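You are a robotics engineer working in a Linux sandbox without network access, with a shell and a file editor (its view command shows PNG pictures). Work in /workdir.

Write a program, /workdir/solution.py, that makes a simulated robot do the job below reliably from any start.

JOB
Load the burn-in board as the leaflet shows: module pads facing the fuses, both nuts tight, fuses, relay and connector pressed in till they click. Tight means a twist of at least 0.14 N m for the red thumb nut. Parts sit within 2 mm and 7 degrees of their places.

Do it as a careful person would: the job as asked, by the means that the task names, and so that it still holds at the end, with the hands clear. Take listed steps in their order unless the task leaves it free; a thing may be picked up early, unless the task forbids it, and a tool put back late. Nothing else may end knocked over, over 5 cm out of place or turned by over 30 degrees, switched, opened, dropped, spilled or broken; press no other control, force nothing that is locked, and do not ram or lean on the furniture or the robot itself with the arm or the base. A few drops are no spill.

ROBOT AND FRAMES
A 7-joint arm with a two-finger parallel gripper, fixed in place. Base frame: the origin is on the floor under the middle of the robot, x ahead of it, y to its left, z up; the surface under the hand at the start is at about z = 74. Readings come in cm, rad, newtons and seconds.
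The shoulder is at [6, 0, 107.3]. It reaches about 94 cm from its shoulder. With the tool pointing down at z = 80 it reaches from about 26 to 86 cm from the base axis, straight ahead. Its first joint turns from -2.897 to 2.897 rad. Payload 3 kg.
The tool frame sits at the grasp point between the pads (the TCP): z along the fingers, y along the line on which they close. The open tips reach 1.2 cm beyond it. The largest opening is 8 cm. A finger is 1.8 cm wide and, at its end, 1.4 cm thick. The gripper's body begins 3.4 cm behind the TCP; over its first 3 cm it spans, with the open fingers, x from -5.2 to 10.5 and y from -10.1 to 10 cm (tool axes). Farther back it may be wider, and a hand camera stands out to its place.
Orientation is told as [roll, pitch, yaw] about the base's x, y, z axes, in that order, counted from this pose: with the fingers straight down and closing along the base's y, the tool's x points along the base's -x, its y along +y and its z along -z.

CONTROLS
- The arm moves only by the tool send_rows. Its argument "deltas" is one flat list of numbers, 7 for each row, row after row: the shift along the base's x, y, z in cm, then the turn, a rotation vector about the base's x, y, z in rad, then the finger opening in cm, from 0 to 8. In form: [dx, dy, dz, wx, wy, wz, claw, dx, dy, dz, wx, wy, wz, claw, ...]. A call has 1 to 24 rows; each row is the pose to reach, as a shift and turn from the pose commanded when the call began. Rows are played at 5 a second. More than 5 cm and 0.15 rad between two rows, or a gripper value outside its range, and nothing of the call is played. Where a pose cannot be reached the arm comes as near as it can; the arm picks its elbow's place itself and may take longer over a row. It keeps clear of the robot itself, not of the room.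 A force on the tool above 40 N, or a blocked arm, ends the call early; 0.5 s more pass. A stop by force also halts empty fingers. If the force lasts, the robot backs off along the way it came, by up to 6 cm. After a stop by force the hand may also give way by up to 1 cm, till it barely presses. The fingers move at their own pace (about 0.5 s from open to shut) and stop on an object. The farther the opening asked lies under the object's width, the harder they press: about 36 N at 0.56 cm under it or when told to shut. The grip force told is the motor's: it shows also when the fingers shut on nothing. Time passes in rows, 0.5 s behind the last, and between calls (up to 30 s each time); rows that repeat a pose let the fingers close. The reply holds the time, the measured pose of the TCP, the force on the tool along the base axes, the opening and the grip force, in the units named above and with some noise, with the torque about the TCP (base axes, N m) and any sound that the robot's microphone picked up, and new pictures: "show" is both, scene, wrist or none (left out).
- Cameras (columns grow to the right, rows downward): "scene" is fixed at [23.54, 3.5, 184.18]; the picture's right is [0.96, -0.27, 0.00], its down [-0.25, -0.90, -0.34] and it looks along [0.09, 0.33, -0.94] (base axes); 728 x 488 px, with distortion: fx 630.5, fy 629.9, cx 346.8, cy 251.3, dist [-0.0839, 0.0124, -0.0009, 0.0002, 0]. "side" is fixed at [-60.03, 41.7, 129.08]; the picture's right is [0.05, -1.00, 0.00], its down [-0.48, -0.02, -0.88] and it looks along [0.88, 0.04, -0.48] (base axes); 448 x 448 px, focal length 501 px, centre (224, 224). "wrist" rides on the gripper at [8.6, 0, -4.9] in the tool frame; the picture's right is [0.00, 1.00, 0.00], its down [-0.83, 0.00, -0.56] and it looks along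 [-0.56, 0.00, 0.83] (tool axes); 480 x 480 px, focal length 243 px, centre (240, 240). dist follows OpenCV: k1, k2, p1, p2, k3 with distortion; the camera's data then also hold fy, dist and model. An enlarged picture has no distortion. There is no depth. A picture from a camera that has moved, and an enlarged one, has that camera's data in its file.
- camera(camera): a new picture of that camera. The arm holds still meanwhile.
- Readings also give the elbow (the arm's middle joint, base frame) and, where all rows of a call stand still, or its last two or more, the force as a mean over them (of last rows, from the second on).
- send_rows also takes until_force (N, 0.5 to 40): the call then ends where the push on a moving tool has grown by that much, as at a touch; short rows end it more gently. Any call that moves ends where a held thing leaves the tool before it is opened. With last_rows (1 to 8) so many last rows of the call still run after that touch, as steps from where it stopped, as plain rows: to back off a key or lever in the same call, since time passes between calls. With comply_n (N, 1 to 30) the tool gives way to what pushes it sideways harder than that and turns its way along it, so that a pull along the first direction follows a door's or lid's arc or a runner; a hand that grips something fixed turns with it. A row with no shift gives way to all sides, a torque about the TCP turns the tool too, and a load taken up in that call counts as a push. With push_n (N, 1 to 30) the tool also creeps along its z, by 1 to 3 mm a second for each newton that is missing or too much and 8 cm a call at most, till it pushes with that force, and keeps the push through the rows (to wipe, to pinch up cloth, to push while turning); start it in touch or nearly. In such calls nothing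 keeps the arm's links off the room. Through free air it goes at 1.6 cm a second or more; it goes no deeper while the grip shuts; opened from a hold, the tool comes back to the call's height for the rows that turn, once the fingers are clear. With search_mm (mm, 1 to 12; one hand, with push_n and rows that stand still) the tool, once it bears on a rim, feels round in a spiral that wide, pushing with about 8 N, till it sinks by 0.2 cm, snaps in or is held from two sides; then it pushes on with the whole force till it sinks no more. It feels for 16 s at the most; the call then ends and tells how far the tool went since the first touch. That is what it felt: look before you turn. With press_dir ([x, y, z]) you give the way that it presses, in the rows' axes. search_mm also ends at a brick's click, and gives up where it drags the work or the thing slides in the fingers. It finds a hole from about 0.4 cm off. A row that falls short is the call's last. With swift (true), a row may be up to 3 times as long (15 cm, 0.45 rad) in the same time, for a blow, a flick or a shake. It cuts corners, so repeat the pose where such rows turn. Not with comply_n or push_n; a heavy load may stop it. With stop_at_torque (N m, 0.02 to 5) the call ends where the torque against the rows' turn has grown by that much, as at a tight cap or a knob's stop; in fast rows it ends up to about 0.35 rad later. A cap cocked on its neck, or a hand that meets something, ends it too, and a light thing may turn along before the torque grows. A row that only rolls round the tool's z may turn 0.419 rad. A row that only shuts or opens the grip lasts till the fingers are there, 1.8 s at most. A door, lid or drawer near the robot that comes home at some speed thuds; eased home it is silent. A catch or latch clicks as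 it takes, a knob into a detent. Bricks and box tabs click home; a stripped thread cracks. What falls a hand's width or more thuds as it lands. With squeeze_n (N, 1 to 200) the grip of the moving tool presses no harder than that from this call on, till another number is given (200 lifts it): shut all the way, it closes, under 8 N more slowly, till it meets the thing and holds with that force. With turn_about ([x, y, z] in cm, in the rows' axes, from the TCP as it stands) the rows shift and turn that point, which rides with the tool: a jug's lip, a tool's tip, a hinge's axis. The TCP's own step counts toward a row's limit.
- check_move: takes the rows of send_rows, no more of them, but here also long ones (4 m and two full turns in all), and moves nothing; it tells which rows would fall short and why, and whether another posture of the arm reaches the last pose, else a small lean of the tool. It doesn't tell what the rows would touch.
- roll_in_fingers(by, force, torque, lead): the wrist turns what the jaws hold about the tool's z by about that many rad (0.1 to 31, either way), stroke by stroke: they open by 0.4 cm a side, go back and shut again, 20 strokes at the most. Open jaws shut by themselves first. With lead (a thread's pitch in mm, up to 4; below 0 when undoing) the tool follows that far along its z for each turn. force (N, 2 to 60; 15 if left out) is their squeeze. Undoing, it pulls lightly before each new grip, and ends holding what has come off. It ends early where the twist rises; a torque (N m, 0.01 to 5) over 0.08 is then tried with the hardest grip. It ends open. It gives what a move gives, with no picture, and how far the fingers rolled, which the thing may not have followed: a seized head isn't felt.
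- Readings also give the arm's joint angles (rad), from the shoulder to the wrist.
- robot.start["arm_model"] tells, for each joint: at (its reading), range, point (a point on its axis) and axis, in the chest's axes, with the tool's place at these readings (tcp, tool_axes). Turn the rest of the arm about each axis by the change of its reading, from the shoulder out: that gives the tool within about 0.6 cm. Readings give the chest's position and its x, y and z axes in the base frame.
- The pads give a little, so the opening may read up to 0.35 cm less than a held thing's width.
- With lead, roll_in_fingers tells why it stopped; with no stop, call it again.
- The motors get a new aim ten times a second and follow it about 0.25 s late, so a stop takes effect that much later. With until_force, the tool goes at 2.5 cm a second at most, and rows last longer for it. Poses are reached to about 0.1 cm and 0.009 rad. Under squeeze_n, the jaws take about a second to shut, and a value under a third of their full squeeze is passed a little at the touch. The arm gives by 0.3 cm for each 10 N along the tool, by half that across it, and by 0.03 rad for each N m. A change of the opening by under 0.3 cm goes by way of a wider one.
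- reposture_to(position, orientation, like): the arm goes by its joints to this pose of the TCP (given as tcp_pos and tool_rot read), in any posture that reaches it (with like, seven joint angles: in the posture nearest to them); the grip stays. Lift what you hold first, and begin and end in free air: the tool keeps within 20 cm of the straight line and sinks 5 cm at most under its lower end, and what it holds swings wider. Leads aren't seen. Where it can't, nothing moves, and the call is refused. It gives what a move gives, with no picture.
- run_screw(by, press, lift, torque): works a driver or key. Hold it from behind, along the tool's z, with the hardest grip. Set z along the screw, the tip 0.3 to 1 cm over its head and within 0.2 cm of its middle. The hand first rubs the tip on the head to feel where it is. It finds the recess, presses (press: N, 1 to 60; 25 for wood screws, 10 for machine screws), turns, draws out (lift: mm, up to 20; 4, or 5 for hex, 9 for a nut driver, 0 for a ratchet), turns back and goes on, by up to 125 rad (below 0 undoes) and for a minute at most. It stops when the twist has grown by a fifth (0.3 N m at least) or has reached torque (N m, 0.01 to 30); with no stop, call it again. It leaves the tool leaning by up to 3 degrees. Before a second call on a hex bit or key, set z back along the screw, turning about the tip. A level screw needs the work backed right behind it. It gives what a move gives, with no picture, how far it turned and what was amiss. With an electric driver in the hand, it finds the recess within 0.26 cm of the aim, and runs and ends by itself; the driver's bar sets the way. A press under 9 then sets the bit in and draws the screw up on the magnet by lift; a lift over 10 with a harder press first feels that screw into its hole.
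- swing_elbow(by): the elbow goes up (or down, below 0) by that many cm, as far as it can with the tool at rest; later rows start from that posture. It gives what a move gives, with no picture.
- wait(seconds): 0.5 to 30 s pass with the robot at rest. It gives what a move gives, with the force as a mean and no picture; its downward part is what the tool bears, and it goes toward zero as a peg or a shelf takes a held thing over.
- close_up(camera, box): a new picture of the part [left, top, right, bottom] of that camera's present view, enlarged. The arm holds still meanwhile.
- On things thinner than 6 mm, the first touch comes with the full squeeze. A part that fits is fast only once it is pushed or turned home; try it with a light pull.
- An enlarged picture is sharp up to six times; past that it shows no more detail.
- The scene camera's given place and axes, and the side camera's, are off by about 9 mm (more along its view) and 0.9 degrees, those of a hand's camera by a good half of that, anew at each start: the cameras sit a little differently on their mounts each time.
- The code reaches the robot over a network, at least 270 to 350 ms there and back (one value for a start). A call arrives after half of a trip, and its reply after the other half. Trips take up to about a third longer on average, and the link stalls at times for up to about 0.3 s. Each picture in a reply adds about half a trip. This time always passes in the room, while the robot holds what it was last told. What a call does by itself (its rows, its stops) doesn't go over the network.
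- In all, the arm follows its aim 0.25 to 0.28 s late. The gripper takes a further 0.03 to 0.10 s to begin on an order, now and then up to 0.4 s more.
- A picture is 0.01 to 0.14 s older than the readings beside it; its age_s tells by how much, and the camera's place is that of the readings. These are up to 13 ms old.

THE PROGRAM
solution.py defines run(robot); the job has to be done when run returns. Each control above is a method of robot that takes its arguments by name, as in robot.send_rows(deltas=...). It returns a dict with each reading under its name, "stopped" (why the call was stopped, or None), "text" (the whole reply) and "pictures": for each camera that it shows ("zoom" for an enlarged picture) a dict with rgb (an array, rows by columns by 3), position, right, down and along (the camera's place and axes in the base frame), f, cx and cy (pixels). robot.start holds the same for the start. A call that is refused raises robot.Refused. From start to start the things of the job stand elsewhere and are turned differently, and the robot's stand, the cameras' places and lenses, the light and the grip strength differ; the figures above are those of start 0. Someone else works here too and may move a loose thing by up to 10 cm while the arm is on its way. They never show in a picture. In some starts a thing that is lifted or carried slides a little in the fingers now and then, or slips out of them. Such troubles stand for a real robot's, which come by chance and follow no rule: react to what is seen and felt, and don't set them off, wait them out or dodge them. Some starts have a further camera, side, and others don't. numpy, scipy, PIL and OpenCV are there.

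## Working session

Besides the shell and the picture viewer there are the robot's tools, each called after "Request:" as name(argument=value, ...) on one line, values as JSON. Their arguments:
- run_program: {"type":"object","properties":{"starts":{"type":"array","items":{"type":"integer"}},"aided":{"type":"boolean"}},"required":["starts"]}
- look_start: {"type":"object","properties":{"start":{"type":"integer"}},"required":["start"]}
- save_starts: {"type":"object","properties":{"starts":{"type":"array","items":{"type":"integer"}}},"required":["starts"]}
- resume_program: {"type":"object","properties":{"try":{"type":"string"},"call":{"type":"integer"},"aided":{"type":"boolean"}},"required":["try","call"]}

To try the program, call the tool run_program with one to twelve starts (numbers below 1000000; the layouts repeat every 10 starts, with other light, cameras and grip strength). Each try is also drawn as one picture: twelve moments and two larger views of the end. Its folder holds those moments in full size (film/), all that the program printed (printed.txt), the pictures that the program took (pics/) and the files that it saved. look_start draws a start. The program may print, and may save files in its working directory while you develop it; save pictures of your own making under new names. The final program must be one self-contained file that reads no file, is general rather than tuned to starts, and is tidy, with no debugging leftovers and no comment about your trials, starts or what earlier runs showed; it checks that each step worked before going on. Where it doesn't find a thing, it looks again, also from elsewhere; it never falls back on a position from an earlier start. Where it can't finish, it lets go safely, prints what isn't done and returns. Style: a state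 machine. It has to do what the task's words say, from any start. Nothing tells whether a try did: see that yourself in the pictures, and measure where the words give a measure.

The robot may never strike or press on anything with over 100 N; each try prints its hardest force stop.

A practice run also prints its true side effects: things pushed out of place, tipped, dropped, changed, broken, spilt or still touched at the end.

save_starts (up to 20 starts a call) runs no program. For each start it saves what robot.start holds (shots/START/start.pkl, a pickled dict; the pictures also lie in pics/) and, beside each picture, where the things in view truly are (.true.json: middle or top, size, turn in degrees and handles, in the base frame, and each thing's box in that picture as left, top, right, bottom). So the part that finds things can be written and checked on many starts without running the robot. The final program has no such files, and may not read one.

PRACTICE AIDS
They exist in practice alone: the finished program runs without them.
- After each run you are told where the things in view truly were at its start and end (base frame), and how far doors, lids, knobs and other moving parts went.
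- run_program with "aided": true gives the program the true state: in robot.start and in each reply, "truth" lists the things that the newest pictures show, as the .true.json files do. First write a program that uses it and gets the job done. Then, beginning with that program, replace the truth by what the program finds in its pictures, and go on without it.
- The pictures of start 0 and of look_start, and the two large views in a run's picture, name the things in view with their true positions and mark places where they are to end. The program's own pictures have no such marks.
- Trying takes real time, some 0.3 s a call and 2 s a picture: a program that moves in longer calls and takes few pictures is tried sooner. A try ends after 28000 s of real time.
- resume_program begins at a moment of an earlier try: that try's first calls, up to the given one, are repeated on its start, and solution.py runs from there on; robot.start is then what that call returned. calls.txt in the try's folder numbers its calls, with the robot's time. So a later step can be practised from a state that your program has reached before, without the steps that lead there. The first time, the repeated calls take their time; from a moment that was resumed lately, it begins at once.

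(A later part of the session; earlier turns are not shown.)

```bash
cd /workdir && ls dev src && wc -l src/*
```

```text
dev:
B.pkl
base.py
build.py
cal0.py
cal_009_start2.pkl
cal_009_start3.pkl
cal_010_start0.pkl
cal_010_start1.pkl
cal_010_start4.pkl
cal_010_start5.pkl
cal_010_start6.pkl
cal_010_start7.pkl
cal_010_start8.pkl
cal_010_start9.pkl
common.py
hook.py
lg.sh
meas.py
meas2.py
mont.py
mosaic.py
mounts.pkl
ortho.py
rec.py
st.py
t1.py
t10.py
t11.py
t12.py
t13.py
t14.py
t15.py
t2.py
t3.py
t4.py
t5.py
t6.py
t7.py
t8.py
t9.py
world0.pkl
world1.pkl
world2.pkl
world3.pkl
world4.pkl
world5.pkl
world6.pkl
world7.pkl
world8.pkl
world9.pkl

src:
10_geometry.py
20_models.py
30_vision.py
35_world.py
40_arm.py
45_plan.py
50_job.py
  203 src/10_geometry.py
  189 src/20_models.py
  308 src/30_vision.py
  242 src/35_world.py
  204 src/40_arm.py
  184 src/45_plan.py
  326 src/50_job.py
 1656 total
```

```bash
cd /workdir && cat src/10_geometry.py src/20_models.py
```

```text
"""Load the burn-in board: modules, hoods, plate, nuts, fuses, relay and connector.

Lengths are in cm, angles in rad, forces in N.  The hand camera is calibrated on the board and
the fingers; every part is then found by fitting a small solid model to close-ups, checked in the
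hand, set in by feel and checked in its place.  The job runs as a state machine (class Job).
"""
from collections import namedtuple
from functools import lru_cache

import cv2
import numpy as np
from scipy.optimize import least_squares
from scipy.spatial.transform import Rotation

# ------------------------------------------------------------------------------------ geometry

EX, EY, EZ = np.eye(3)
DEG = np.pi / 180


def turn(vector):
    """The rotation matrix of a rotation vector."""
    return cv2.Rodrigues(np.asarray(vector, float))[0]


def turn_vector(rot):
    return Rotation.from_matrix(rot).as_rotvec()


def unit(vector):
    return vector / np.maximum(np.linalg.norm(vector, axis=-1, keepdims=True), 1e-9)


def angle_between(a, b):
    return float(np.arccos(np.clip(unit(a) @ unit(b), -1, 1)))


def align(a, b):
    """The smallest rotation that takes direction a to direction b."""
    return turn(unit(np.cross(a, b)) * angle_between(a, b))


def heading(vector):
    return float(np.arctan2(vector[1], vector[0]))


def tilt(rot):
    """How far a frame's z leans from straight up."""
    return angle_between(rot[:, 2], EZ)


def ramp(value, zero, one):
    return np.clip((value - zero) / (one - zero), 0, 1)


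class Pose:
    """A rigid transform; `pose @ x` takes another pose, a point or rows of points."""

    def __init__(self, pos=(0, 0, 0), rot=None):
        self.pos = np.array(pos, float)
        self.rot = np.eye(3) if rot is None else np.array(rot, float)

    def __matmul__(self, other):
        if isinstance(other, Pose):
            return Pose(self.pos + self.rot @ other.pos, self.rot @ other.rot)
        return np.asarray(other, float) @ self.rot.T + self.pos

    @property
    def inv(self):
        return Pose(-self.pos @ self.rot, self.rot.T)

    def shifted(self, shift):
        return Pose(self.pos + shift, self.rot)

    def raised(self, height):
        return self.shifted(EZ * height)

    def nudged(self, step):
        """Shifted by step[:3] and turned about its own origin by step[3:], in the outer axes."""
        return Pose(self.pos + step[:3], turn(step[3:6]) @ self.rot)

    def swung(self, rot, point):
        """Turned by rot about a point."""
        return Pose(point + rot @ (self.pos - point), rot @ self.rot)

    def step_to(self, other):
        return np.r_[other.pos - self.pos, turn_vector(other.rot @ self.rot.T)]


def flat_pose(x, y, z, yaw=0.0):
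    return Pose((x, y, z), turn(EZ * yaw))


Piece = namedtuple("Piece", "colour x y half_x half_y low high round")


def box(colour, x, y, size_x, size_y, low, high):
    return Piece(colour, x, y, size_x / 2, size_y / 2, low, high, False)


def rod(colour, x, y, diameter, low, high):
    return Piece(colour, x, y, diameter / 2, diameter / 2, low, high, True)


class Shape:
    """A rigid thing made of upright boxes and rods, each of one colour."""

    SIDES = 32

    def __init__(self, *pieces):
        self.pieces = pieces
        self.colours = sorted({piece.colour for piece in pieces} - {""})
        self.corners, self.planes, edges, faces = [], [], [], []
        for piece in pieces:
            ring = self._ring(piece)
            low = np.c_[ring, np.full(len(ring), piece.low)]
            high = np.c_[ring, np.full(len(ring), piece.high)]
            next_low, next_high = np.roll(low, -1, 0), np.roll(high, -1, 0)
            side = unit(np.cross(next_low - low, EZ))
            up = np.tile(EZ, (len(ring), 1))
            edges += [np.stack(ends, 1) for ends in ((low, next_low), (high, next_high), (low, high))]
            faces += [np.stack(pair, 1) for pair in ((side, -up), (side, up), (side, np.roll(side, 1, 0)))]
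            self.corners.append(np.r_[low, high])
            self.planes.append((np.r_[side, [EZ, -EZ]], np.r_[(side * low).sum(1), piece.high, -piece.low]))
        self.edges, self.faces = np.concatenate(edges), np.concatenate(faces)
        self.points = np.concatenate(self.corners)
        self.splits = np.cumsum([len(corners) for corners in self.corners])[:-1]
        self.middle = (self.points.min(0) + self.points.max(0)) / 2
        self.radius = np.linalg.norm(self.points - self.middle, axis=1).max()
        self.centres = np.array([corners.mean(0) for corners in self.corners])
        self.radii = np.array([np.linalg.norm(corners[0] - corners.mean(0)) for corners in self.corners])

    def _ring(self, piece):
        if piece.round:
            around = np.arange(self.SIDES) * 2 * np.pi / self.SIDES
            ring = np.c_[np.cos(around), np.sin(around)]
        else:
            ring = np.array([(1, -1), (1, 1), (-1, 1), (-1, -1)])
        return ring * (piece.half_x, piece.half_y) + (piece.x, piece.y)

    def contour(self, eye, spacing):
        """Evenly spaced (edge, fraction) samples of the pieces' outlines as seen from eye."""
        facing = np.einsum("efk,ek->ef", self.faces, eye - self.edges[:, 0]) > 0
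        edges = np.flatnonzero(facing[:, 0] != facing[:, 1])
        lengths = np.linalg.norm(self.edges[edges, 1] - self.edges[edges, 0], axis=1)
        ends = np.cumsum(lengths)
        along = np.arange(spacing / 2, ends[-1], spacing)
        which = np.searchsorted(ends, along)
        return edges[which], 1 - (ends[which] - along) / lengths[which]

    def on_edges(self, edges, fractions):
        start, end = self.edges[edges, 0], self.edges[edges, 1]
        return start + (end - start) * fractions[:, None]

    def entry(self, index, origins, rays):
        """How far along each ray a piece begins; infinite where the ray misses it."""
        normals, offsets = self.planes[index]
        slope = rays @ normals.T
        slope[np.abs(slope) < 1e-9] = 1e-9
        crossing = (offsets - origins @ normals.T) / slope
        enter = np.where(slope < 0, crossing, 0).max(-1)
        return np.where(enter < np.where(slope > 0, crossing, np.inf).min(-1), enter, np.inf)

    def cast(self, eye, rays):
        """For each ray the distance to the first piece that it meets, and that piece's colour."""
        nearest = np.full(len(rays), np.inf)
        colours = np.full(len(rays), "", object)
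        offsets = self.centres - eye
        passing = (offsets ** 2).sum(1) - np.maximum(rays @ offsets.T, 0).max(0, initial=0) ** 2
        for index in np.flatnonzero(passing < self.radii ** 2):
            enter = self.entry(index, eye, rays)
            first = enter < nearest
            nearest[first], colours[first] = enter[first], self.pieces[index].colour
        return nearest, colours

    def surface(self, spacing):
        """Points all over the pieces' surfaces."""
        found = []
        for piece, centre in zip(self.pieces, self.centres):
            half = np.array([piece.half_x, piece.half_y, (piece.high - piece.low) / 2])
            steps = [np.linspace(-1, 1, int(np.ceil(2 * size / spacing)) + 1) for size in half]
            grid = np.stack(np.meshgrid(*steps), -1).reshape(-1, 3)
            grid = grid[np.abs(grid).max(1) == 1]
            if piece.round:
                grid[:, :2] = unit(grid[:, :2]) * np.abs(grid[:, :2]).max(1, keepdims=True)
            found.append(centre + grid * half)
        return np.concatenate(found)

    def distance(self, points):
        """How far the points, in the shape's own frame, lie outside it (below 0 inside)."""
        nearest = np.full(len(points), np.inf)
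        for piece in self.pieces:
            dx, dy = np.abs(points[:, 0] - piece.x), np.abs(points[:, 1] - piece.y)
            dz = np.maximum(piece.low - points[:, 2], points[:, 2] - piece.high)
            if piece.round:
                gaps = np.c_[np.hypot(dx, dy) - piece.half_x, dz]
            else:
                gaps = np.c_[dx - piece.half_x, dy - piece.half_y, dz]
            outside = np.linalg.norm(np.maximum(gaps, 0), axis=1)
            nearest = np.minimum(nearest, outside + np.minimum(gaps.max(1), 0))
        return nearest


# -------------------------------------------------------------------------------------- models
# The board's frame lies in the middle of its top: x to the right, y away from the fuses.
# A part's frame lies in the middle of its foot, turned as the leaflet shows it on the board.

TABLE_GUESS = 74.0
BOARD_HEIGHT = 1.42
SOCKETS = [(x, y) for y in (5.4, 0.2) for x in (-6.6, -0.4, 5.8)]
STUDS = [(-10.8, 2.8), (10.8, 2.8)]
FUSE_HOLDERS = {"purple": -9.8, "orange": -5.8, "red": -1.8}
RELAY_HOLDER, LOOP_HOLDER, HOLDER_ROW = 3.6, 9.2, -5.6
STUD_TOP = 5.48
LENS = 0.35  # how far a module's lens sits off its middle
TIP, PAD = 1.2, 1.8  # from the TCP to the finger tips, and the side of a finger's square pad

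BOARD = Shape(
    box("", 0, 0, 26.8, 17.2, -BOARD_HEIGHT, -0.25),
    box("green", 0, 0, 26.18, 16.57, -0.25, 0),
    *[box("cream", x, y, 4.1, 2.92, 0, 0.69) for x, y in SOCKETS],
    *[box("black", x, HOLDER_ROW, 2.2, 0.88, 0, 0.87) for x in FUSE_HOLDERS.values()],
    box("black", RELAY_HOLDER, HOLDER_ROW, 2.65, 2.06, 0, 0.8),
    box("green", LOOP_HOLDER, HOLDER_ROW, 3.0, 1.28, 0, 0.9),
    *[rod("", x, y, 1.1, 0, 0.5) for x, y in STUDS],
    *[rod("", x, y, 0.6, 0.5, STUD_TOP) for x, y in STUDS])


def frame(colour, x, y, size_x, size_y, wall, low, high):
    """Four walls round a rectangle of the given outer size."""
    return [*(box(colour, x + side * (size_x - wall) / 2, y, wall, size_y, low, high) for side in (-1, 1)),
            *(box(colour, x, y + side * (size_y - wall) / 2, size_x, wall, low, high) for side in (-1, 1))]


def tray(size_x, *fittings):
    return Shape(box("", 0, 0, size_x, 26, 0, 0.5), *frame("", 0, 0, size_x, 26, 0.4, 0.5, 1.0),
                 box("yellow", 0, -11.9, 6.2, 1.0, 0.5, 0.51), *fittings)


LEFT_TRAY = tray(
    19.6,
    *[wall for x in (-5.8, 0, 5.8) for y in (4.0, 9.2) for wall in frame("black", x, y, 4, 2.8, 0.18, 0.5, 0.78)],
    *[rod("black", x, y, 0.96, 0.5, 1.0) for x in (-5.8, 0, 5.8) for y in (-2.2, -7.6)])
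RIGHT_TRAY = tray(
    26.2,
    *[box("black", x, -2.2, 2.14, 0.82, 0.5, 1.33) for x in (-9.2, -4.2, 0.8)],
    box("black", 7.2, -2.2, 2.5, 1.9, 0.5, 1.37), box("black", 7.2, -8, 3.1, 1.4, 0.5, 1.38),
    *[rod("black", x, -8, 0.48, 0.5, 1.0) for x in (-8, -1.6)],
    *[box("black", x, 7.7, 0.78, 6.55, 0.5, 1.4) for x in (-7, 7)])
LEAFLET = Shape(box("cream", 0, 15, 42, 30, -0.3, 0))
LEAFLET_FOOT = Shape(box("cream", 0, 1.5, 42, 3, -0.3, 0))

# What stands round the board, the piece of it to look for, and about where to begin looking.
FIXTURES = [(LEFT_TRAY, LEFT_TRAY, Pose((-25.5, -1.5, -BOARD_HEIGHT))),
            (RIGHT_TRAY, RIGHT_TRAY, Pose((29, -1.5, -BOARD_HEIGHT))),
            (LEAFLET, LEAFLET_FOOT, Pose((2, 17, 0.55 - BOARD_HEIGHT), turn(EX * 60.3 * DEG)))]


class Hold:
    """A block of a part that the pads can bear on, closing along one of its axes, at some cost.

    With a `yaw` it is a strip down the side of an upright cylinder.
    """

    def __init__(self, axis, centre, size, cost=0.0, yaw=None):
        self.round = yaw is not None
        axes = turn(EZ * (yaw or 0.0)).T
        self.axis, self.across, self.centre, self.width, self.cost = axes[axis], axes[axis - 1], centre, size[axis], cost
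        steps = [[0] if index == axis else np.linspace(-0.46, 0.46, 12) for index in range(3)]
        self.face = centre + np.stack(np.meshgrid(*steps), -1).reshape(-1, 3) * size @ axes
        self.area = np.prod(size) / self.width

    def cover(self, tool):
        """The share of its face that lies between the pads, for a tool pose in the part's frame."""
        local = tool.inv @ self.face
        return np.mean((np.abs(local[:, 0]) < PAD / 2) & (np.abs(local[:, 2] - TIP + PAD / 2) < PAD / 2))


class Kind:
    """A kind of part: how it looks, how it can lie and how it can be held.

    `cues` are the colours that give it away, `downs` its directions that can point down when it
    rests (the usual one first), `symmetry` how often in a turn it looks the same, `max_lean` the
    most that the hand may lean when it sets the part in, `contrast` how well it usually stands out,
    `clearance` the room to leave under the finger tips.
    """

    def __init__(self, name, count, shape, cues, downs, holds, symmetry, max_lean=62, contrast=0.8, clearance=0.2):
        self.name, self.count, self.shape, self.cues, self.holds = name, count, shape, cues, holds
        self.max_lean, self.contrast, self.clearance = max_lean * DEG, contrast, clearance
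        self.round = symmetry > 2
        self.spins = [Pose(rot=turn(EZ * 2 * np.pi * step / symmetry)) for step in range(symmetry)]
        flip = Pose(2 * shape.middle, turn(EX * np.pi))
        self.symmetries = self.spins + [spin @ flip for spin in self.spins if self.round]
        self.points = shape.surface(0.5)
        self.rests = [align(np.array(down, float), -EZ) if down[2] < 1 else flip.rot for down in downs]

    def resting(self, rot, point):
        """The pose, turned as rot, that rests on a point with its middle over it."""
        middle = rot @ self.shape.middle
        return Pose(point - np.r_[middle[:2], (self.shape.points @ rot[2]).min()], rot)

    def yaws(self, rest, step):
        """The yaws that make a difference to the part in a rest."""
        upright = abs(rest[2, 2]) > 0.99
        span = 2 * np.pi / len(self.spins) if upright else np.pi if self.round else 2 * np.pi
        return [0.0] if upright and self.round else np.arange(0, span - 0.01, step)

    def squared(self, pose, along):
        """A round part's pose spun so that its x is level, and `along` if the part stands on end."""
        if not self.round:
            return pose
        axis = pose.rot[:, 2] * np.copysign(1, pose.rot[2, 2])
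        level = unit(np.cross(EZ, axis) if axis[2] < 0.98 else along - axis * (axis @ along))
        rot = np.c_[level, np.cross(axis, level), axis]
        return Pose(pose @ self.shape.middle - rot @ self.shape.middle, rot)

    def difference(self, a, b):
        """How far two poses lie apart, in cm and rad, for all that can be seen of the part."""
        shift = np.linalg.norm(a @ self.shape.middle - b @ self.shape.middle)
        if self.round:
            return shift, float(np.arccos(min(abs(a.rot[:, 2] @ b.rot[:, 2]), 1)))
        return shift, min(np.linalg.norm((a @ same).step_to(b)[3:]) for same in self.symmetries)


def block(low, high, size_x, size_y, cost_x=0.0, cost_y=0.0):
    """The holds across a block; a cost of None leaves one out."""
    centre, size = EZ * (low + high) / 2, np.array([size_x, size_y, high - low])
    return [Hold(axis, centre, size, cost) for axis, cost in enumerate((cost_x, cost_y)) if cost is not None]


def barrel(low, high, diameter, x=0.0, cost=0.0):
    """The holds across a cylinder."""
    centre, size = np.array([x, 0, (low + high) / 2]), np.array([diameter, 0.5, high - low])
    return [Hold(0, centre, size, cost, yaw) for yaw in np.arange(0, 180, 30) * DEG]


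ANY_FACE = [-EZ, EY, EX, EZ]


def fuse(colour):
    shape = Shape(box("metal", 0, 0, 1.43, 0.2, 0, 0.64), box(colour, 0, 0, 1.89, 0.46, 0.64, 1.88))
    lengthwise = Hold(2, EZ * 0.94, np.array([1.43, 0.4, 1.88]), 3.0)
    return Kind(f"{colour} fuse", 1, shape, [colour], [EY, EX, EZ, -EZ], [*block(0.64, 1.88, 1.89, 0.46), lengthwise], 2,
                contrast=0.6, clearance=0.02)


MODULE = Kind("module", 6, Shape(
    box("dark green", 0, 0, 3.39, 2.17, 0, 0.29), box("white", 0, 0, 3.26, 2.03, 0.29, 1.15),
    box("dark green", -1.055, -0.49, 0.97, 0.83, 1.15, 1.19), box("black", 1.43, 0.29, 0.35, 0.78, 1.15, 1.29),
    rod("black", LENS, 0, 1.6, 1.15, 1.43), rod("metal", LENS, 0, 1.6, 1.43, 1.65),
    rod("black", LENS, 0, 1.48, 1.65, 1.71), rod("black", LENS, 0, 1.0, 1.71, 2.61)),
    ["black", "dark green"], [-EZ, (0, 1, 0.08), (0, -1, 0.08), (1, 0, 0.08), (-1, 0, 0.08), (-0.7, 0, 0.7), (0.88, 0, 0.48)],
    block(0.29, 1.15, 3.26, 2.03, cost_x=0.6), 1, max_lean=30, contrast=0.35, clearance=0.15)
HOOD = Kind("hood", 6, Shape(rod("black", 0, 0, 1.5, 0, 1.78)),
            ["black"], [-EZ, EY], barrel(0, 1.78, 1.5), 12)
PLATE = Kind("plate", 1, Shape(
    box("blue", 0, 0, 24, 7.8, 0, 0.5), box("black", 0, 0, 8.9, 1.28, 0.5, 2.15),
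    *[rod("black", x, y, 0.76, 0.49, 0.501) for x in (-6.2, 0, 6.2) for y in (-2.6, 2.6)],
    *[rod("black", x, 0, 0.68, 0.49, 0.501) for x in (-10.8, 10.8)]),
    ["blue"], [-EZ], block(1.5, 2.15, 8.9, 1.28, cost_x=None), 2, max_lean=20, contrast=0.6)
NUT = Kind("nut", 2, Shape(rod("red", 0, 0, 2.2, 0.08, 1.32), rod("red", 0, 0, 2.02, 0, 1.4)),
           ["red"], [-EZ, EY], barrel(0, 1.4, 2.2), 12, max_lean=2)
FUSES = {colour: fuse(colour) for colour in FUSE_HOLDERS}
RELAY = Kind("relay", 1, Shape(box("black", 0, 0, 1.55, 1.05, 0, 0.73), box("yellow", 0, 0, 2.54, 1.92, 0.73, 3.19)),
             ["yellow"], ANY_FACE, block(0.73, 3.19, 2.54, 1.92), 2)
CONNECTOR = Kind("connector", 1, Shape(box("green", 0, 0, 2.36, 0.63, 0, 0.85),
                                       box("green", 0, 0, 2.95, 1.36, 0.85, 2.59)),
                 ["green"], ANY_FACE, block(0.85, 2.59, 2.95, 1.36), 2)
KINDS = [PLATE, MODULE, HOOD, NUT, *FUSES.values(), RELAY, CONNECTOR]


# A place on the board: the part's pose there, and how far above it the part meets the mouth.
Slot = namedtuple("Slot", "name kind pose depth")
STEPS = [
    *[Slot(f"module {number}", MODULE, Pose((x, y, 0.28)), 0.41) for number, (x, y) in enumerate(SOCKETS, 1)],
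    *[Slot(f"hood {number}", HOOD, Pose((x + LENS, y, 1.99)), 0.9) for number, (x, y) in enumerate(SOCKETS, 1)],
    Slot("plate", PLATE, Pose((0, 2.8, 3.69)), STUD_TOP - 3.69),
    *[Slot(f"nut {number}", NUT, Pose((x, y, 4.19)), STUD_TOP - 4.19) for number, (x, y) in enumerate(STUDS, 1)],
    *[Slot(f"{colour} fuse", FUSES[colour], Pose((x, HOLDER_ROW, 0.23)), 0.64) for colour, x in FUSE_HOLDERS.items()],
    Slot("relay", RELAY, Pose((RELAY_HOLDER, HOLDER_ROW, 0.07)), 0.73),
    Slot("connector", CONNECTOR, Pose((LOOP_HOLDER, HOLDER_ROW, 0.05)), 0.85)]


def fingers(width):
    """The two fingers, in the tool's frame, at a given opening."""
    return Shape(*[piece for side in (-1, 1) for piece in (
        box("", 0, side * (width / 2 + 0.7), PAD, 1.4, TIP - PAD, TIP),
        box("", 0, side * (width / 2 + 1.4), 2.0, 1.2, -1.6, -0.6),
        box("", 0, side * (width / 2 + 2.0), 2.2, 1.5, -3.4, -1.6))])
```

```bash
cd /workdir && cat src/30_vision.py
```

```text
# -------------------------------------------------------------------------------------- vision

# Hue, its half width (both in degrees) and the least saturation of each paint.
PAINTS = {"red": (2, 15, 0.4), "orange": (27, 12, 0.4), "yellow": (50, 13, 0.42), "green": (132, 32, 0.26),
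          "blue": (219, 18, 0.38), "purple": (278, 28, 0.26)}
ALIKE = {"dark green": ("green", "black"), "black": ("dark green",), "white": ("metal", "cream"), "metal": ("white",)}


class Colours:
    """Tells how well pixels match a named colour, from 0 to 1."""

    def __init__(self, rgb):
        red, green, blue = np.moveaxis(np.asarray(rgb, np.float32), -1, 0)
        self.value = np.maximum(np.maximum(red, green), blue)
        self.warmth = red - (green + blue) / 2
        self.chroma, self.hue = cv2.cartToPolar(self.warmth, (green - blue) * np.float32(0.866), angleInDegrees=True)
        self.saturation = self.chroma / (self.value + 10)

    def like(self, colour):
        if colour in PAINTS:
            hue, width, least = PAINTS[colour]
            off = np.abs(np.abs(self.hue - (hue + 180) % 360) - 180)
            return ramp(off, width + 3, width - 3) * ramp(self.saturation, least - 0.07, least + 0.07)
        if colour == "black":
            return ramp(self.value, 125, 70) * ramp(self.chroma, 30, 18)
        if colour == "dark green":
            return np.maximum(self.like("green"), ramp(self.value, 85, 55) * ramp(self.chroma, 30, 18))
        if colour in ("white", "metal"):
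            return ramp(self.value, 70, 200) * ramp(self.saturation, 0.3, 0.2) * ramp(self.warmth, -14, -2)
        if colour == "cream":
            return ramp(self.value, 70, 130) * ramp(self.warmth, -5, 12)
        return np.zeros(self.value.shape, np.float32)


class View:
    """A picture and the camera that took it; `mount` corrects the place that was told."""

    def __init__(self, picture, mount=None, gain=1.0):
        axes = np.array([picture["right"], picture["down"], picture["along"]]).T
        self.told = Pose(picture["position"], Rotation.from_matrix(axes).as_matrix())
        self.pose = self.told @ (mount or Pose())
        self.focal = np.array([picture["f"], picture.get("fy", picture["f"])])
        self.centre = np.array([picture["cx"], picture["cy"]]) - 0.5
        self.bend = np.array(picture.get("dist", (0, 0)))[:2]
        self.rgb = (picture["rgb"] * gain).astype(np.float32)
        self.size = np.array(self.rgb.shape[1::-1])
        self.wide = self.focal[0] < 0.6 * self.size[0]
        self.tool, self.blockers = None, []

    def project(self, points, pose=None):
        local = (pose or self.pose).inv @ points
        flat = local[..., :2] / np.maximum(local[..., 2:], 1e-3)
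        if self.bend.any():
            square = np.minimum((flat ** 2).sum(-1, keepdims=True), 1.0)
            flat = flat * (1 + self.bend[0] * square + self.bend[1] * square ** 2)
        return flat * self.focal + self.centre

    def rays(self, pixels):
        flat = (np.atleast_2d(pixels) - self.centre) / self.focal
        return unit(np.c_[flat, np.ones(len(flat))] @ self.pose.rot.T)

    def at_height(self, pixel, z):
        ray = self.rays(pixel)[0]
        return self.pose.pos + ray * (z - self.pose.pos[2]) / min(ray[2], -1e-3)

    def scale(self, point):
        """Pixels per cm at a point."""
        return self.focal[0] / max((self.pose.inv @ point)[2], 1.0)

    def shows(self, pixels, margin=0):
        return ((pixels >= margin) & (pixels <= self.size - 1 - margin)).all(-1)

    def sample(self, pixels):
        return cv2.remap(self.rgb, pixels.astype(np.float32), None, cv2.INTER_LINEAR,
                         borderMode=cv2.BORDER_REPLICATE)

    def cast(self, things, pixels):
        """The distance and colour of what each pixel should show of the (shape, pose) things."""
        rays = self.rays(pixels)
        nearest, colours = np.full(len(rays), np.inf), np.full(len(rays), "", object)
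        for shape, pose in things:
            distance, colour = shape.cast(pose.inv @ self.pose.pos, rays @ pose.rot)
            first = distance < nearest
            nearest[first], colours[first] = distance[first], colour[first]
        return nearest, colours


Outline = namedtuple("Outline", "edges fractions points normals offsets weights expected")


def find_outline(view, shape, pose, reach, others=()):
    """Pair points on the shape's visible outline with the colour edges within reach (cm) of them."""
    scale = view.scale(pose @ shape.middle)
    spacing = max(4 / scale, shape.radius / 40)
    edges, fractions = shape.contour(pose.inv @ view.pose.pos, spacing)
    points = shape.on_edges(edges, fractions)
    pixels = view.project(pose @ points)
    seen = view.shows(pixels, 6)
    edges, fractions, points, pixels = edges[seen], fractions[seen], points[seen], pixels[seen]
    tangents = unit(view.project(pose @ shape.on_edges(edges, fractions + 0.01)) - pixels)
    normals = np.c_[-tangents[:, 1], tangents[:, 0]]

    distance = np.linalg.norm(pose @ points - view.pose.pos, axis=1)
    blockers = [*others, *view.blockers]
    things = [(shape, pose), *blockers]
    near_a, side_a = view.cast(things, pixels - 1.5 * normals)
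    near_b, side_b = view.cast(things, pixels + 1.5 * normals)
    seen = (side_a != side_b) & (np.maximum(near_a, near_b) > distance - 0.15)
    for side in (-4, 0, 4):
        seen &= view.cast(blockers, pixels + side * normals)[0] > distance - 0.05
    edges, fractions, points, pixels, normals, side_a, side_b = (
        values[seen] for values in (edges, fractions, points, pixels, normals, side_a, side_b))
    if not seen.any():
        return Outline(edges, fractions, points, normals, np.zeros(0), np.zeros(0), 0)

    span, depth = int(np.ceil(max(reach * scale, 2))), 3
    steps = np.arange(-span - depth, span + depth + 1)
    profile = view.sample(pixels[:, None] + steps[:, None] * normals[:, None])
    colours = Colours(profile)
    match = np.zeros(profile.shape[:2], np.float32)
    for colour in {*side_a, *side_b}:
        sign = (side_a == colour).astype(np.float32) - (side_b == colour)
        match += sign[:, None] * colours.like(colour)
    drop = cv2.filter2D(match, -1, np.float32([[1] * depth + [0] + [-1] * depth]) / depth)
    slope = np.linalg.norm(np.gradient(profile, axis=1), axis=2)
    shiny = (side_a == "metal") | (side_b == "metal")
    drop[shiny] = np.maximum(drop[shiny], np.minimum(slope[shiny] / 40, 0.5))
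    merit = np.minimum(drop, 1) * np.minimum(slope / 25, 1) ** 0.5 * (1 - 0.3 * (steps / (span + depth)) ** 2)
    best = merit[:, depth:-depth].argmax(1) + depth
    rows = np.arange(len(best))
    window = best[:, None] + np.arange(-2, 3)
    mass = slope[rows[:, None], window] ** 2 + 1e-6
    shift = (mass * steps[window]).sum(1) / mass.sum(1)
    offsets = (pixels * normals).sum(1) + shift
    weights = ramp(merit[rows, best], 0.08, 0.4)
    return Outline(edges, fractions, points, normals, offsets, weights, len(points))


def misfit(view, outline, pose, camera=None):
    """The signed distances, in cm at the thing, between a posed outline and its edges."""
    pixels = view.project(pose @ outline.points, camera)
    return ((pixels * outline.normals).sum(1) - outline.offsets) / view.scale(pose.pos)


def solve(residuals, count, weights, softness):
    """A few robust Gauss-Newton steps on `count` unknowns that start at zero."""
    x = np.zeros(count)
    for _ in range(3):
        now = residuals(x)
        slopes = np.array([residuals(x + step) - now for step in np.eye(count) * 1e-4]).T / 1e-4
        weighted = slopes.T * (weights / (1 + (now / softness) ** 2))
        x = x - np.linalg.solve(weighted @ slopes + 1e-2 * np.eye(count), weighted @ now)
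    return x


FREE = np.eye(6)
LEVEL = FREE[[0, 1, 2, 5]]
SLIDING = FREE[[0, 1, 5]]
ROCKING = FREE[[0, 1, 3, 4, 5]]


def fit(views, shape, pose, freedom=FREE, reaches=(0.3, 0.2, 0.12, 0.07, 0.05), others=()):
    """Refine a pose along the given freedoms; also gives the share of the outline that agrees."""
    share = 0.0
    for reach in reaches:
        outlines = [find_outline(view, shape, pose, reach, others) for view in views]
        weights = np.concatenate([outline.weights for outline in outlines])
        if weights.sum() < 8:
            return pose, 0.0

        def residuals(x, start=pose, outlines=outlines):
            moved = start.nudged(x @ freedom)
            return np.concatenate([misfit(view, line, moved) for view, line in zip(views, outlines)])

        x = solve(residuals, len(freedom), weights, reach / 3)
        slack = max(0.035, 1.2 / min(view.scale(pose.pos) for view in views))
        share = float(np.mean((np.abs(residuals(x)) < slack) & (weights > 0.2)))
        pose = pose.nudged(x @ freedom)
    return pose, share


class Plan:
    """A picture redrawn as seen from above on a level plane, `half` cm to each side of a point.

    The colours that the `known` things account for are left out of its maps.
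    """

    def __init__(self, view, middle, half, density, known=()):
        self.eye, self.middle, self.density = view.pose.pos, np.asarray(middle, float), density
        self.radius = int(half * density)
        steps = np.arange(-self.radius, self.radius + 1) / density
        self.points = self.middle + np.stack([*np.meshgrid(steps, steps), np.zeros((len(steps),) * 2)], -1)
        pixels = view.project(self.points)
        self.seen = view.shows(pixels)
        self.colours = Colours(view.sample(pixels))
        self.taken = [(None if shape is LEAFLET else piece.colour, hull) for shape, pose in known
                      if np.linalg.norm((pose @ shape.middle - self.middle)[:2]) < 1.5 * half + shape.radius + 4
                      for piece, hull in zip(shape.pieces, self.hulls(shape, pose, self.radius))]
        self.taken += [(None, hull) for thing in view.blockers for hull in self.hulls(*thing, self.radius)]

    def map(self, colour):
        taken = np.zeros(self.seen.shape, np.uint8)
        for own, hull in self.taken:
            if own in (None, colour, *ALIKE.get(colour, ())):
                cv2.fillConvexPoly(taken, hull, 1, shift=3)
        taken = cv2.dilate(taken, np.ones((2 * round(0.12 * self.density) + 1,) * 2, np.uint8))
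        return self.colours.like(colour) * (self.seen & (taken == 0))

    def hulls(self, shape, pose, radius):
        """The outlines of a thing's pieces, in eighths of a cell, where the middle is at `radius`."""
        rays = pose @ shape.points - self.eye
        flat = self.eye + rays * (self.middle[2] - self.eye[2]) / np.minimum(rays[:, 2:], -1e-2)
        cells = np.round(((flat - self.middle)[:, :2] * self.density + radius) * 8).astype(np.int32)
        return [cv2.convexHull(corners) for corners in np.split(cells, shape.splits)]

    def paint(self, shape, pose, radius):
        """The colour numbers (from 1) that a thing shows within `radius` cells of the middle."""
        labels = np.zeros((2 * radius + 1,) * 2, np.uint8)
        from_below = (pose.inv @ self.eye)[2] < shape.middle[2]
        hulls = list(zip(shape.pieces, self.hulls(shape, pose, radius)))
        for piece, hull in sorted(hulls, key=lambda item: item[0].low, reverse=bool(from_below)):
            cv2.fillConvexPoly(labels, hull, shape.colours.index(piece.colour) + 1 if piece.colour else 0, shift=3)
        return labels


def search(view, shape, guesses, slack, known=()):
    """Slide each guessed pose by up to `slack` cm till its colours match; (score, pose), best first."""
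    middle = guesses[0] @ shape.middle
    density = float(np.clip(24 / shape.radius, 3, 14))
    slant = np.linalg.norm(middle - view.pose.pos) / (view.pose.pos[2] - middle[2])
    radius = int((shape.radius * np.clip(slant, 1, 2) * 1.1 + 0.4) * density)
    plan = Plan(view, middle, radius / density + slack, density, known)
    size, shifts = cv2.getOptimalDFTSize(2 * plan.radius + 1), 2 * (plan.radius - radius) + 1

    def spectrum(image):
        return cv2.dft(cv2.copyMakeBorder(image.astype(np.float32), 0, size - len(image), 0, size - len(image), 0))

    maps = [spectrum(plan.map(colour)) for colour in shape.colours]
    margin = np.ones((2 * max(2, round(0.22 * density)) + 1,) * 2, np.uint8)
    found = []
    for guess in guesses:
        labels = plan.paint(shape, guess, radius)
        total, weights = np.zeros((size, size), np.float32), 1e-6
        for number, seen in enumerate(maps, 1):
            inside = (labels == number).astype(np.uint8)
            count = cv2.countNonZero(inside)
            if count >= 8:
                around = cv2.dilate(inside, margin) - inside
                template = (inside / count - around / max(cv2.countNonZero(around), 1)) * count ** 0.5
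                total += cv2.mulSpectrums(seen, spectrum(template), 0, conjB=True)
                weights += count ** 0.5
        scores = cv2.idft(total, flags=cv2.DFT_REAL_OUTPUT | cv2.DFT_SCALE)[:shifts, :shifts] / weights
        _, score, _, cell = cv2.minMaxLoc(scores)
        found.append((score, guess.shifted(np.r_[(np.array(cell) + radius - plan.radius) / density, 0])))
    return sorted(found, key=lambda item: -item[0])


Patch = namedtuple("Patch", "middle area size yaw")


def blobs(plan, colour):
    """The patches of a colour, largest first."""
    mask = (cv2.GaussianBlur(plan.map(colour), None, 0.15 * plan.density) > 0.4).astype(np.uint8)
    thin = 2 * round(0.2 * plan.density) + 1
    mask = cv2.morphologyEx(mask, cv2.MORPH_OPEN, cv2.getStructuringElement(cv2.MORPH_ELLIPSE, (thin, thin)))
    patches = []
    for contour in cv2.findContours(mask, cv2.RETR_EXTERNAL, cv2.CHAIN_APPROX_SIMPLE)[0]:
        middle, size, angle = cv2.minAreaRect(contour)
        patches.append(Patch(plan.middle + np.r_[(np.array(middle) - plan.radius) / plan.density, 0],
                             cv2.contourArea(contour) / plan.density ** 2, np.array(size) / plan.density, angle * DEG))
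    return sorted(patches, key=lambda patch: -patch.area)


def spot_board(view):
    """The best (score, pose) for the board in a wide picture."""
    below = np.r_[np.clip(view.at_height(view.centre, TABLE_GUESS)[:2], -60, 60), TABLE_GUESS + BOARD_HEIGHT]
    best = (0.0, None)
    for patch in [patch for patch in blobs(Plan(view, below, 90, 3), "green") if 60 < patch.area < 700][:2]:
        guesses = [flat_pose(*patch.middle, yaw) for yaw in np.arange(0, 360, 5) * DEG]
        best = max(best, search(view, BOARD, guesses, 6)[0], key=lambda item: item[0])
    return best


def calibrate(views, board):
    """The hand camera's mounting error and the board's pose, from several views of the board."""
    outlines, used = [], []
    for view in views:
        guesses = [board.nudged(np.r_[0, 0, 0, 0, 0, yaw]) for yaw in np.arange(-4, 5, 2) * DEG]
        pose, _ = fit([view], BOARD, search(view, BOARD, guesses, 2.5)[0][1], LEVEL, (0.6, 0.4, 0.25))
        pose, share = fit([view], BOARD, pose, FREE, (0.25, 0.15, 0.1))
        if share > 0.5:
            outlines.append(find_outline(view, BOARD, pose, 0.1))
            used.append(view)
    if len(used) < len(views) - 1:
        return None

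    def residuals(x):
        pose = board.nudged(x[6:] @ LEVEL)
        misfits = [misfit(view, line, pose, view.told @ Pose().nudged(x[:6])) * line.weights
                   for view, line in zip(used, outlines)]
        return np.concatenate([*misfits, [0.5 * (pose.pos[2] - BOARD_HEIGHT - TABLE_GUESS)]])

    result = least_squares(residuals, np.zeros(10), loss="soft_l1", f_scale=0.03)
    if np.median(np.abs(result.fun)) > 0.04:
        return None
    return Pose().nudged(result.x[:6]), board.nudged(result.x[6:] @ LEVEL)
```

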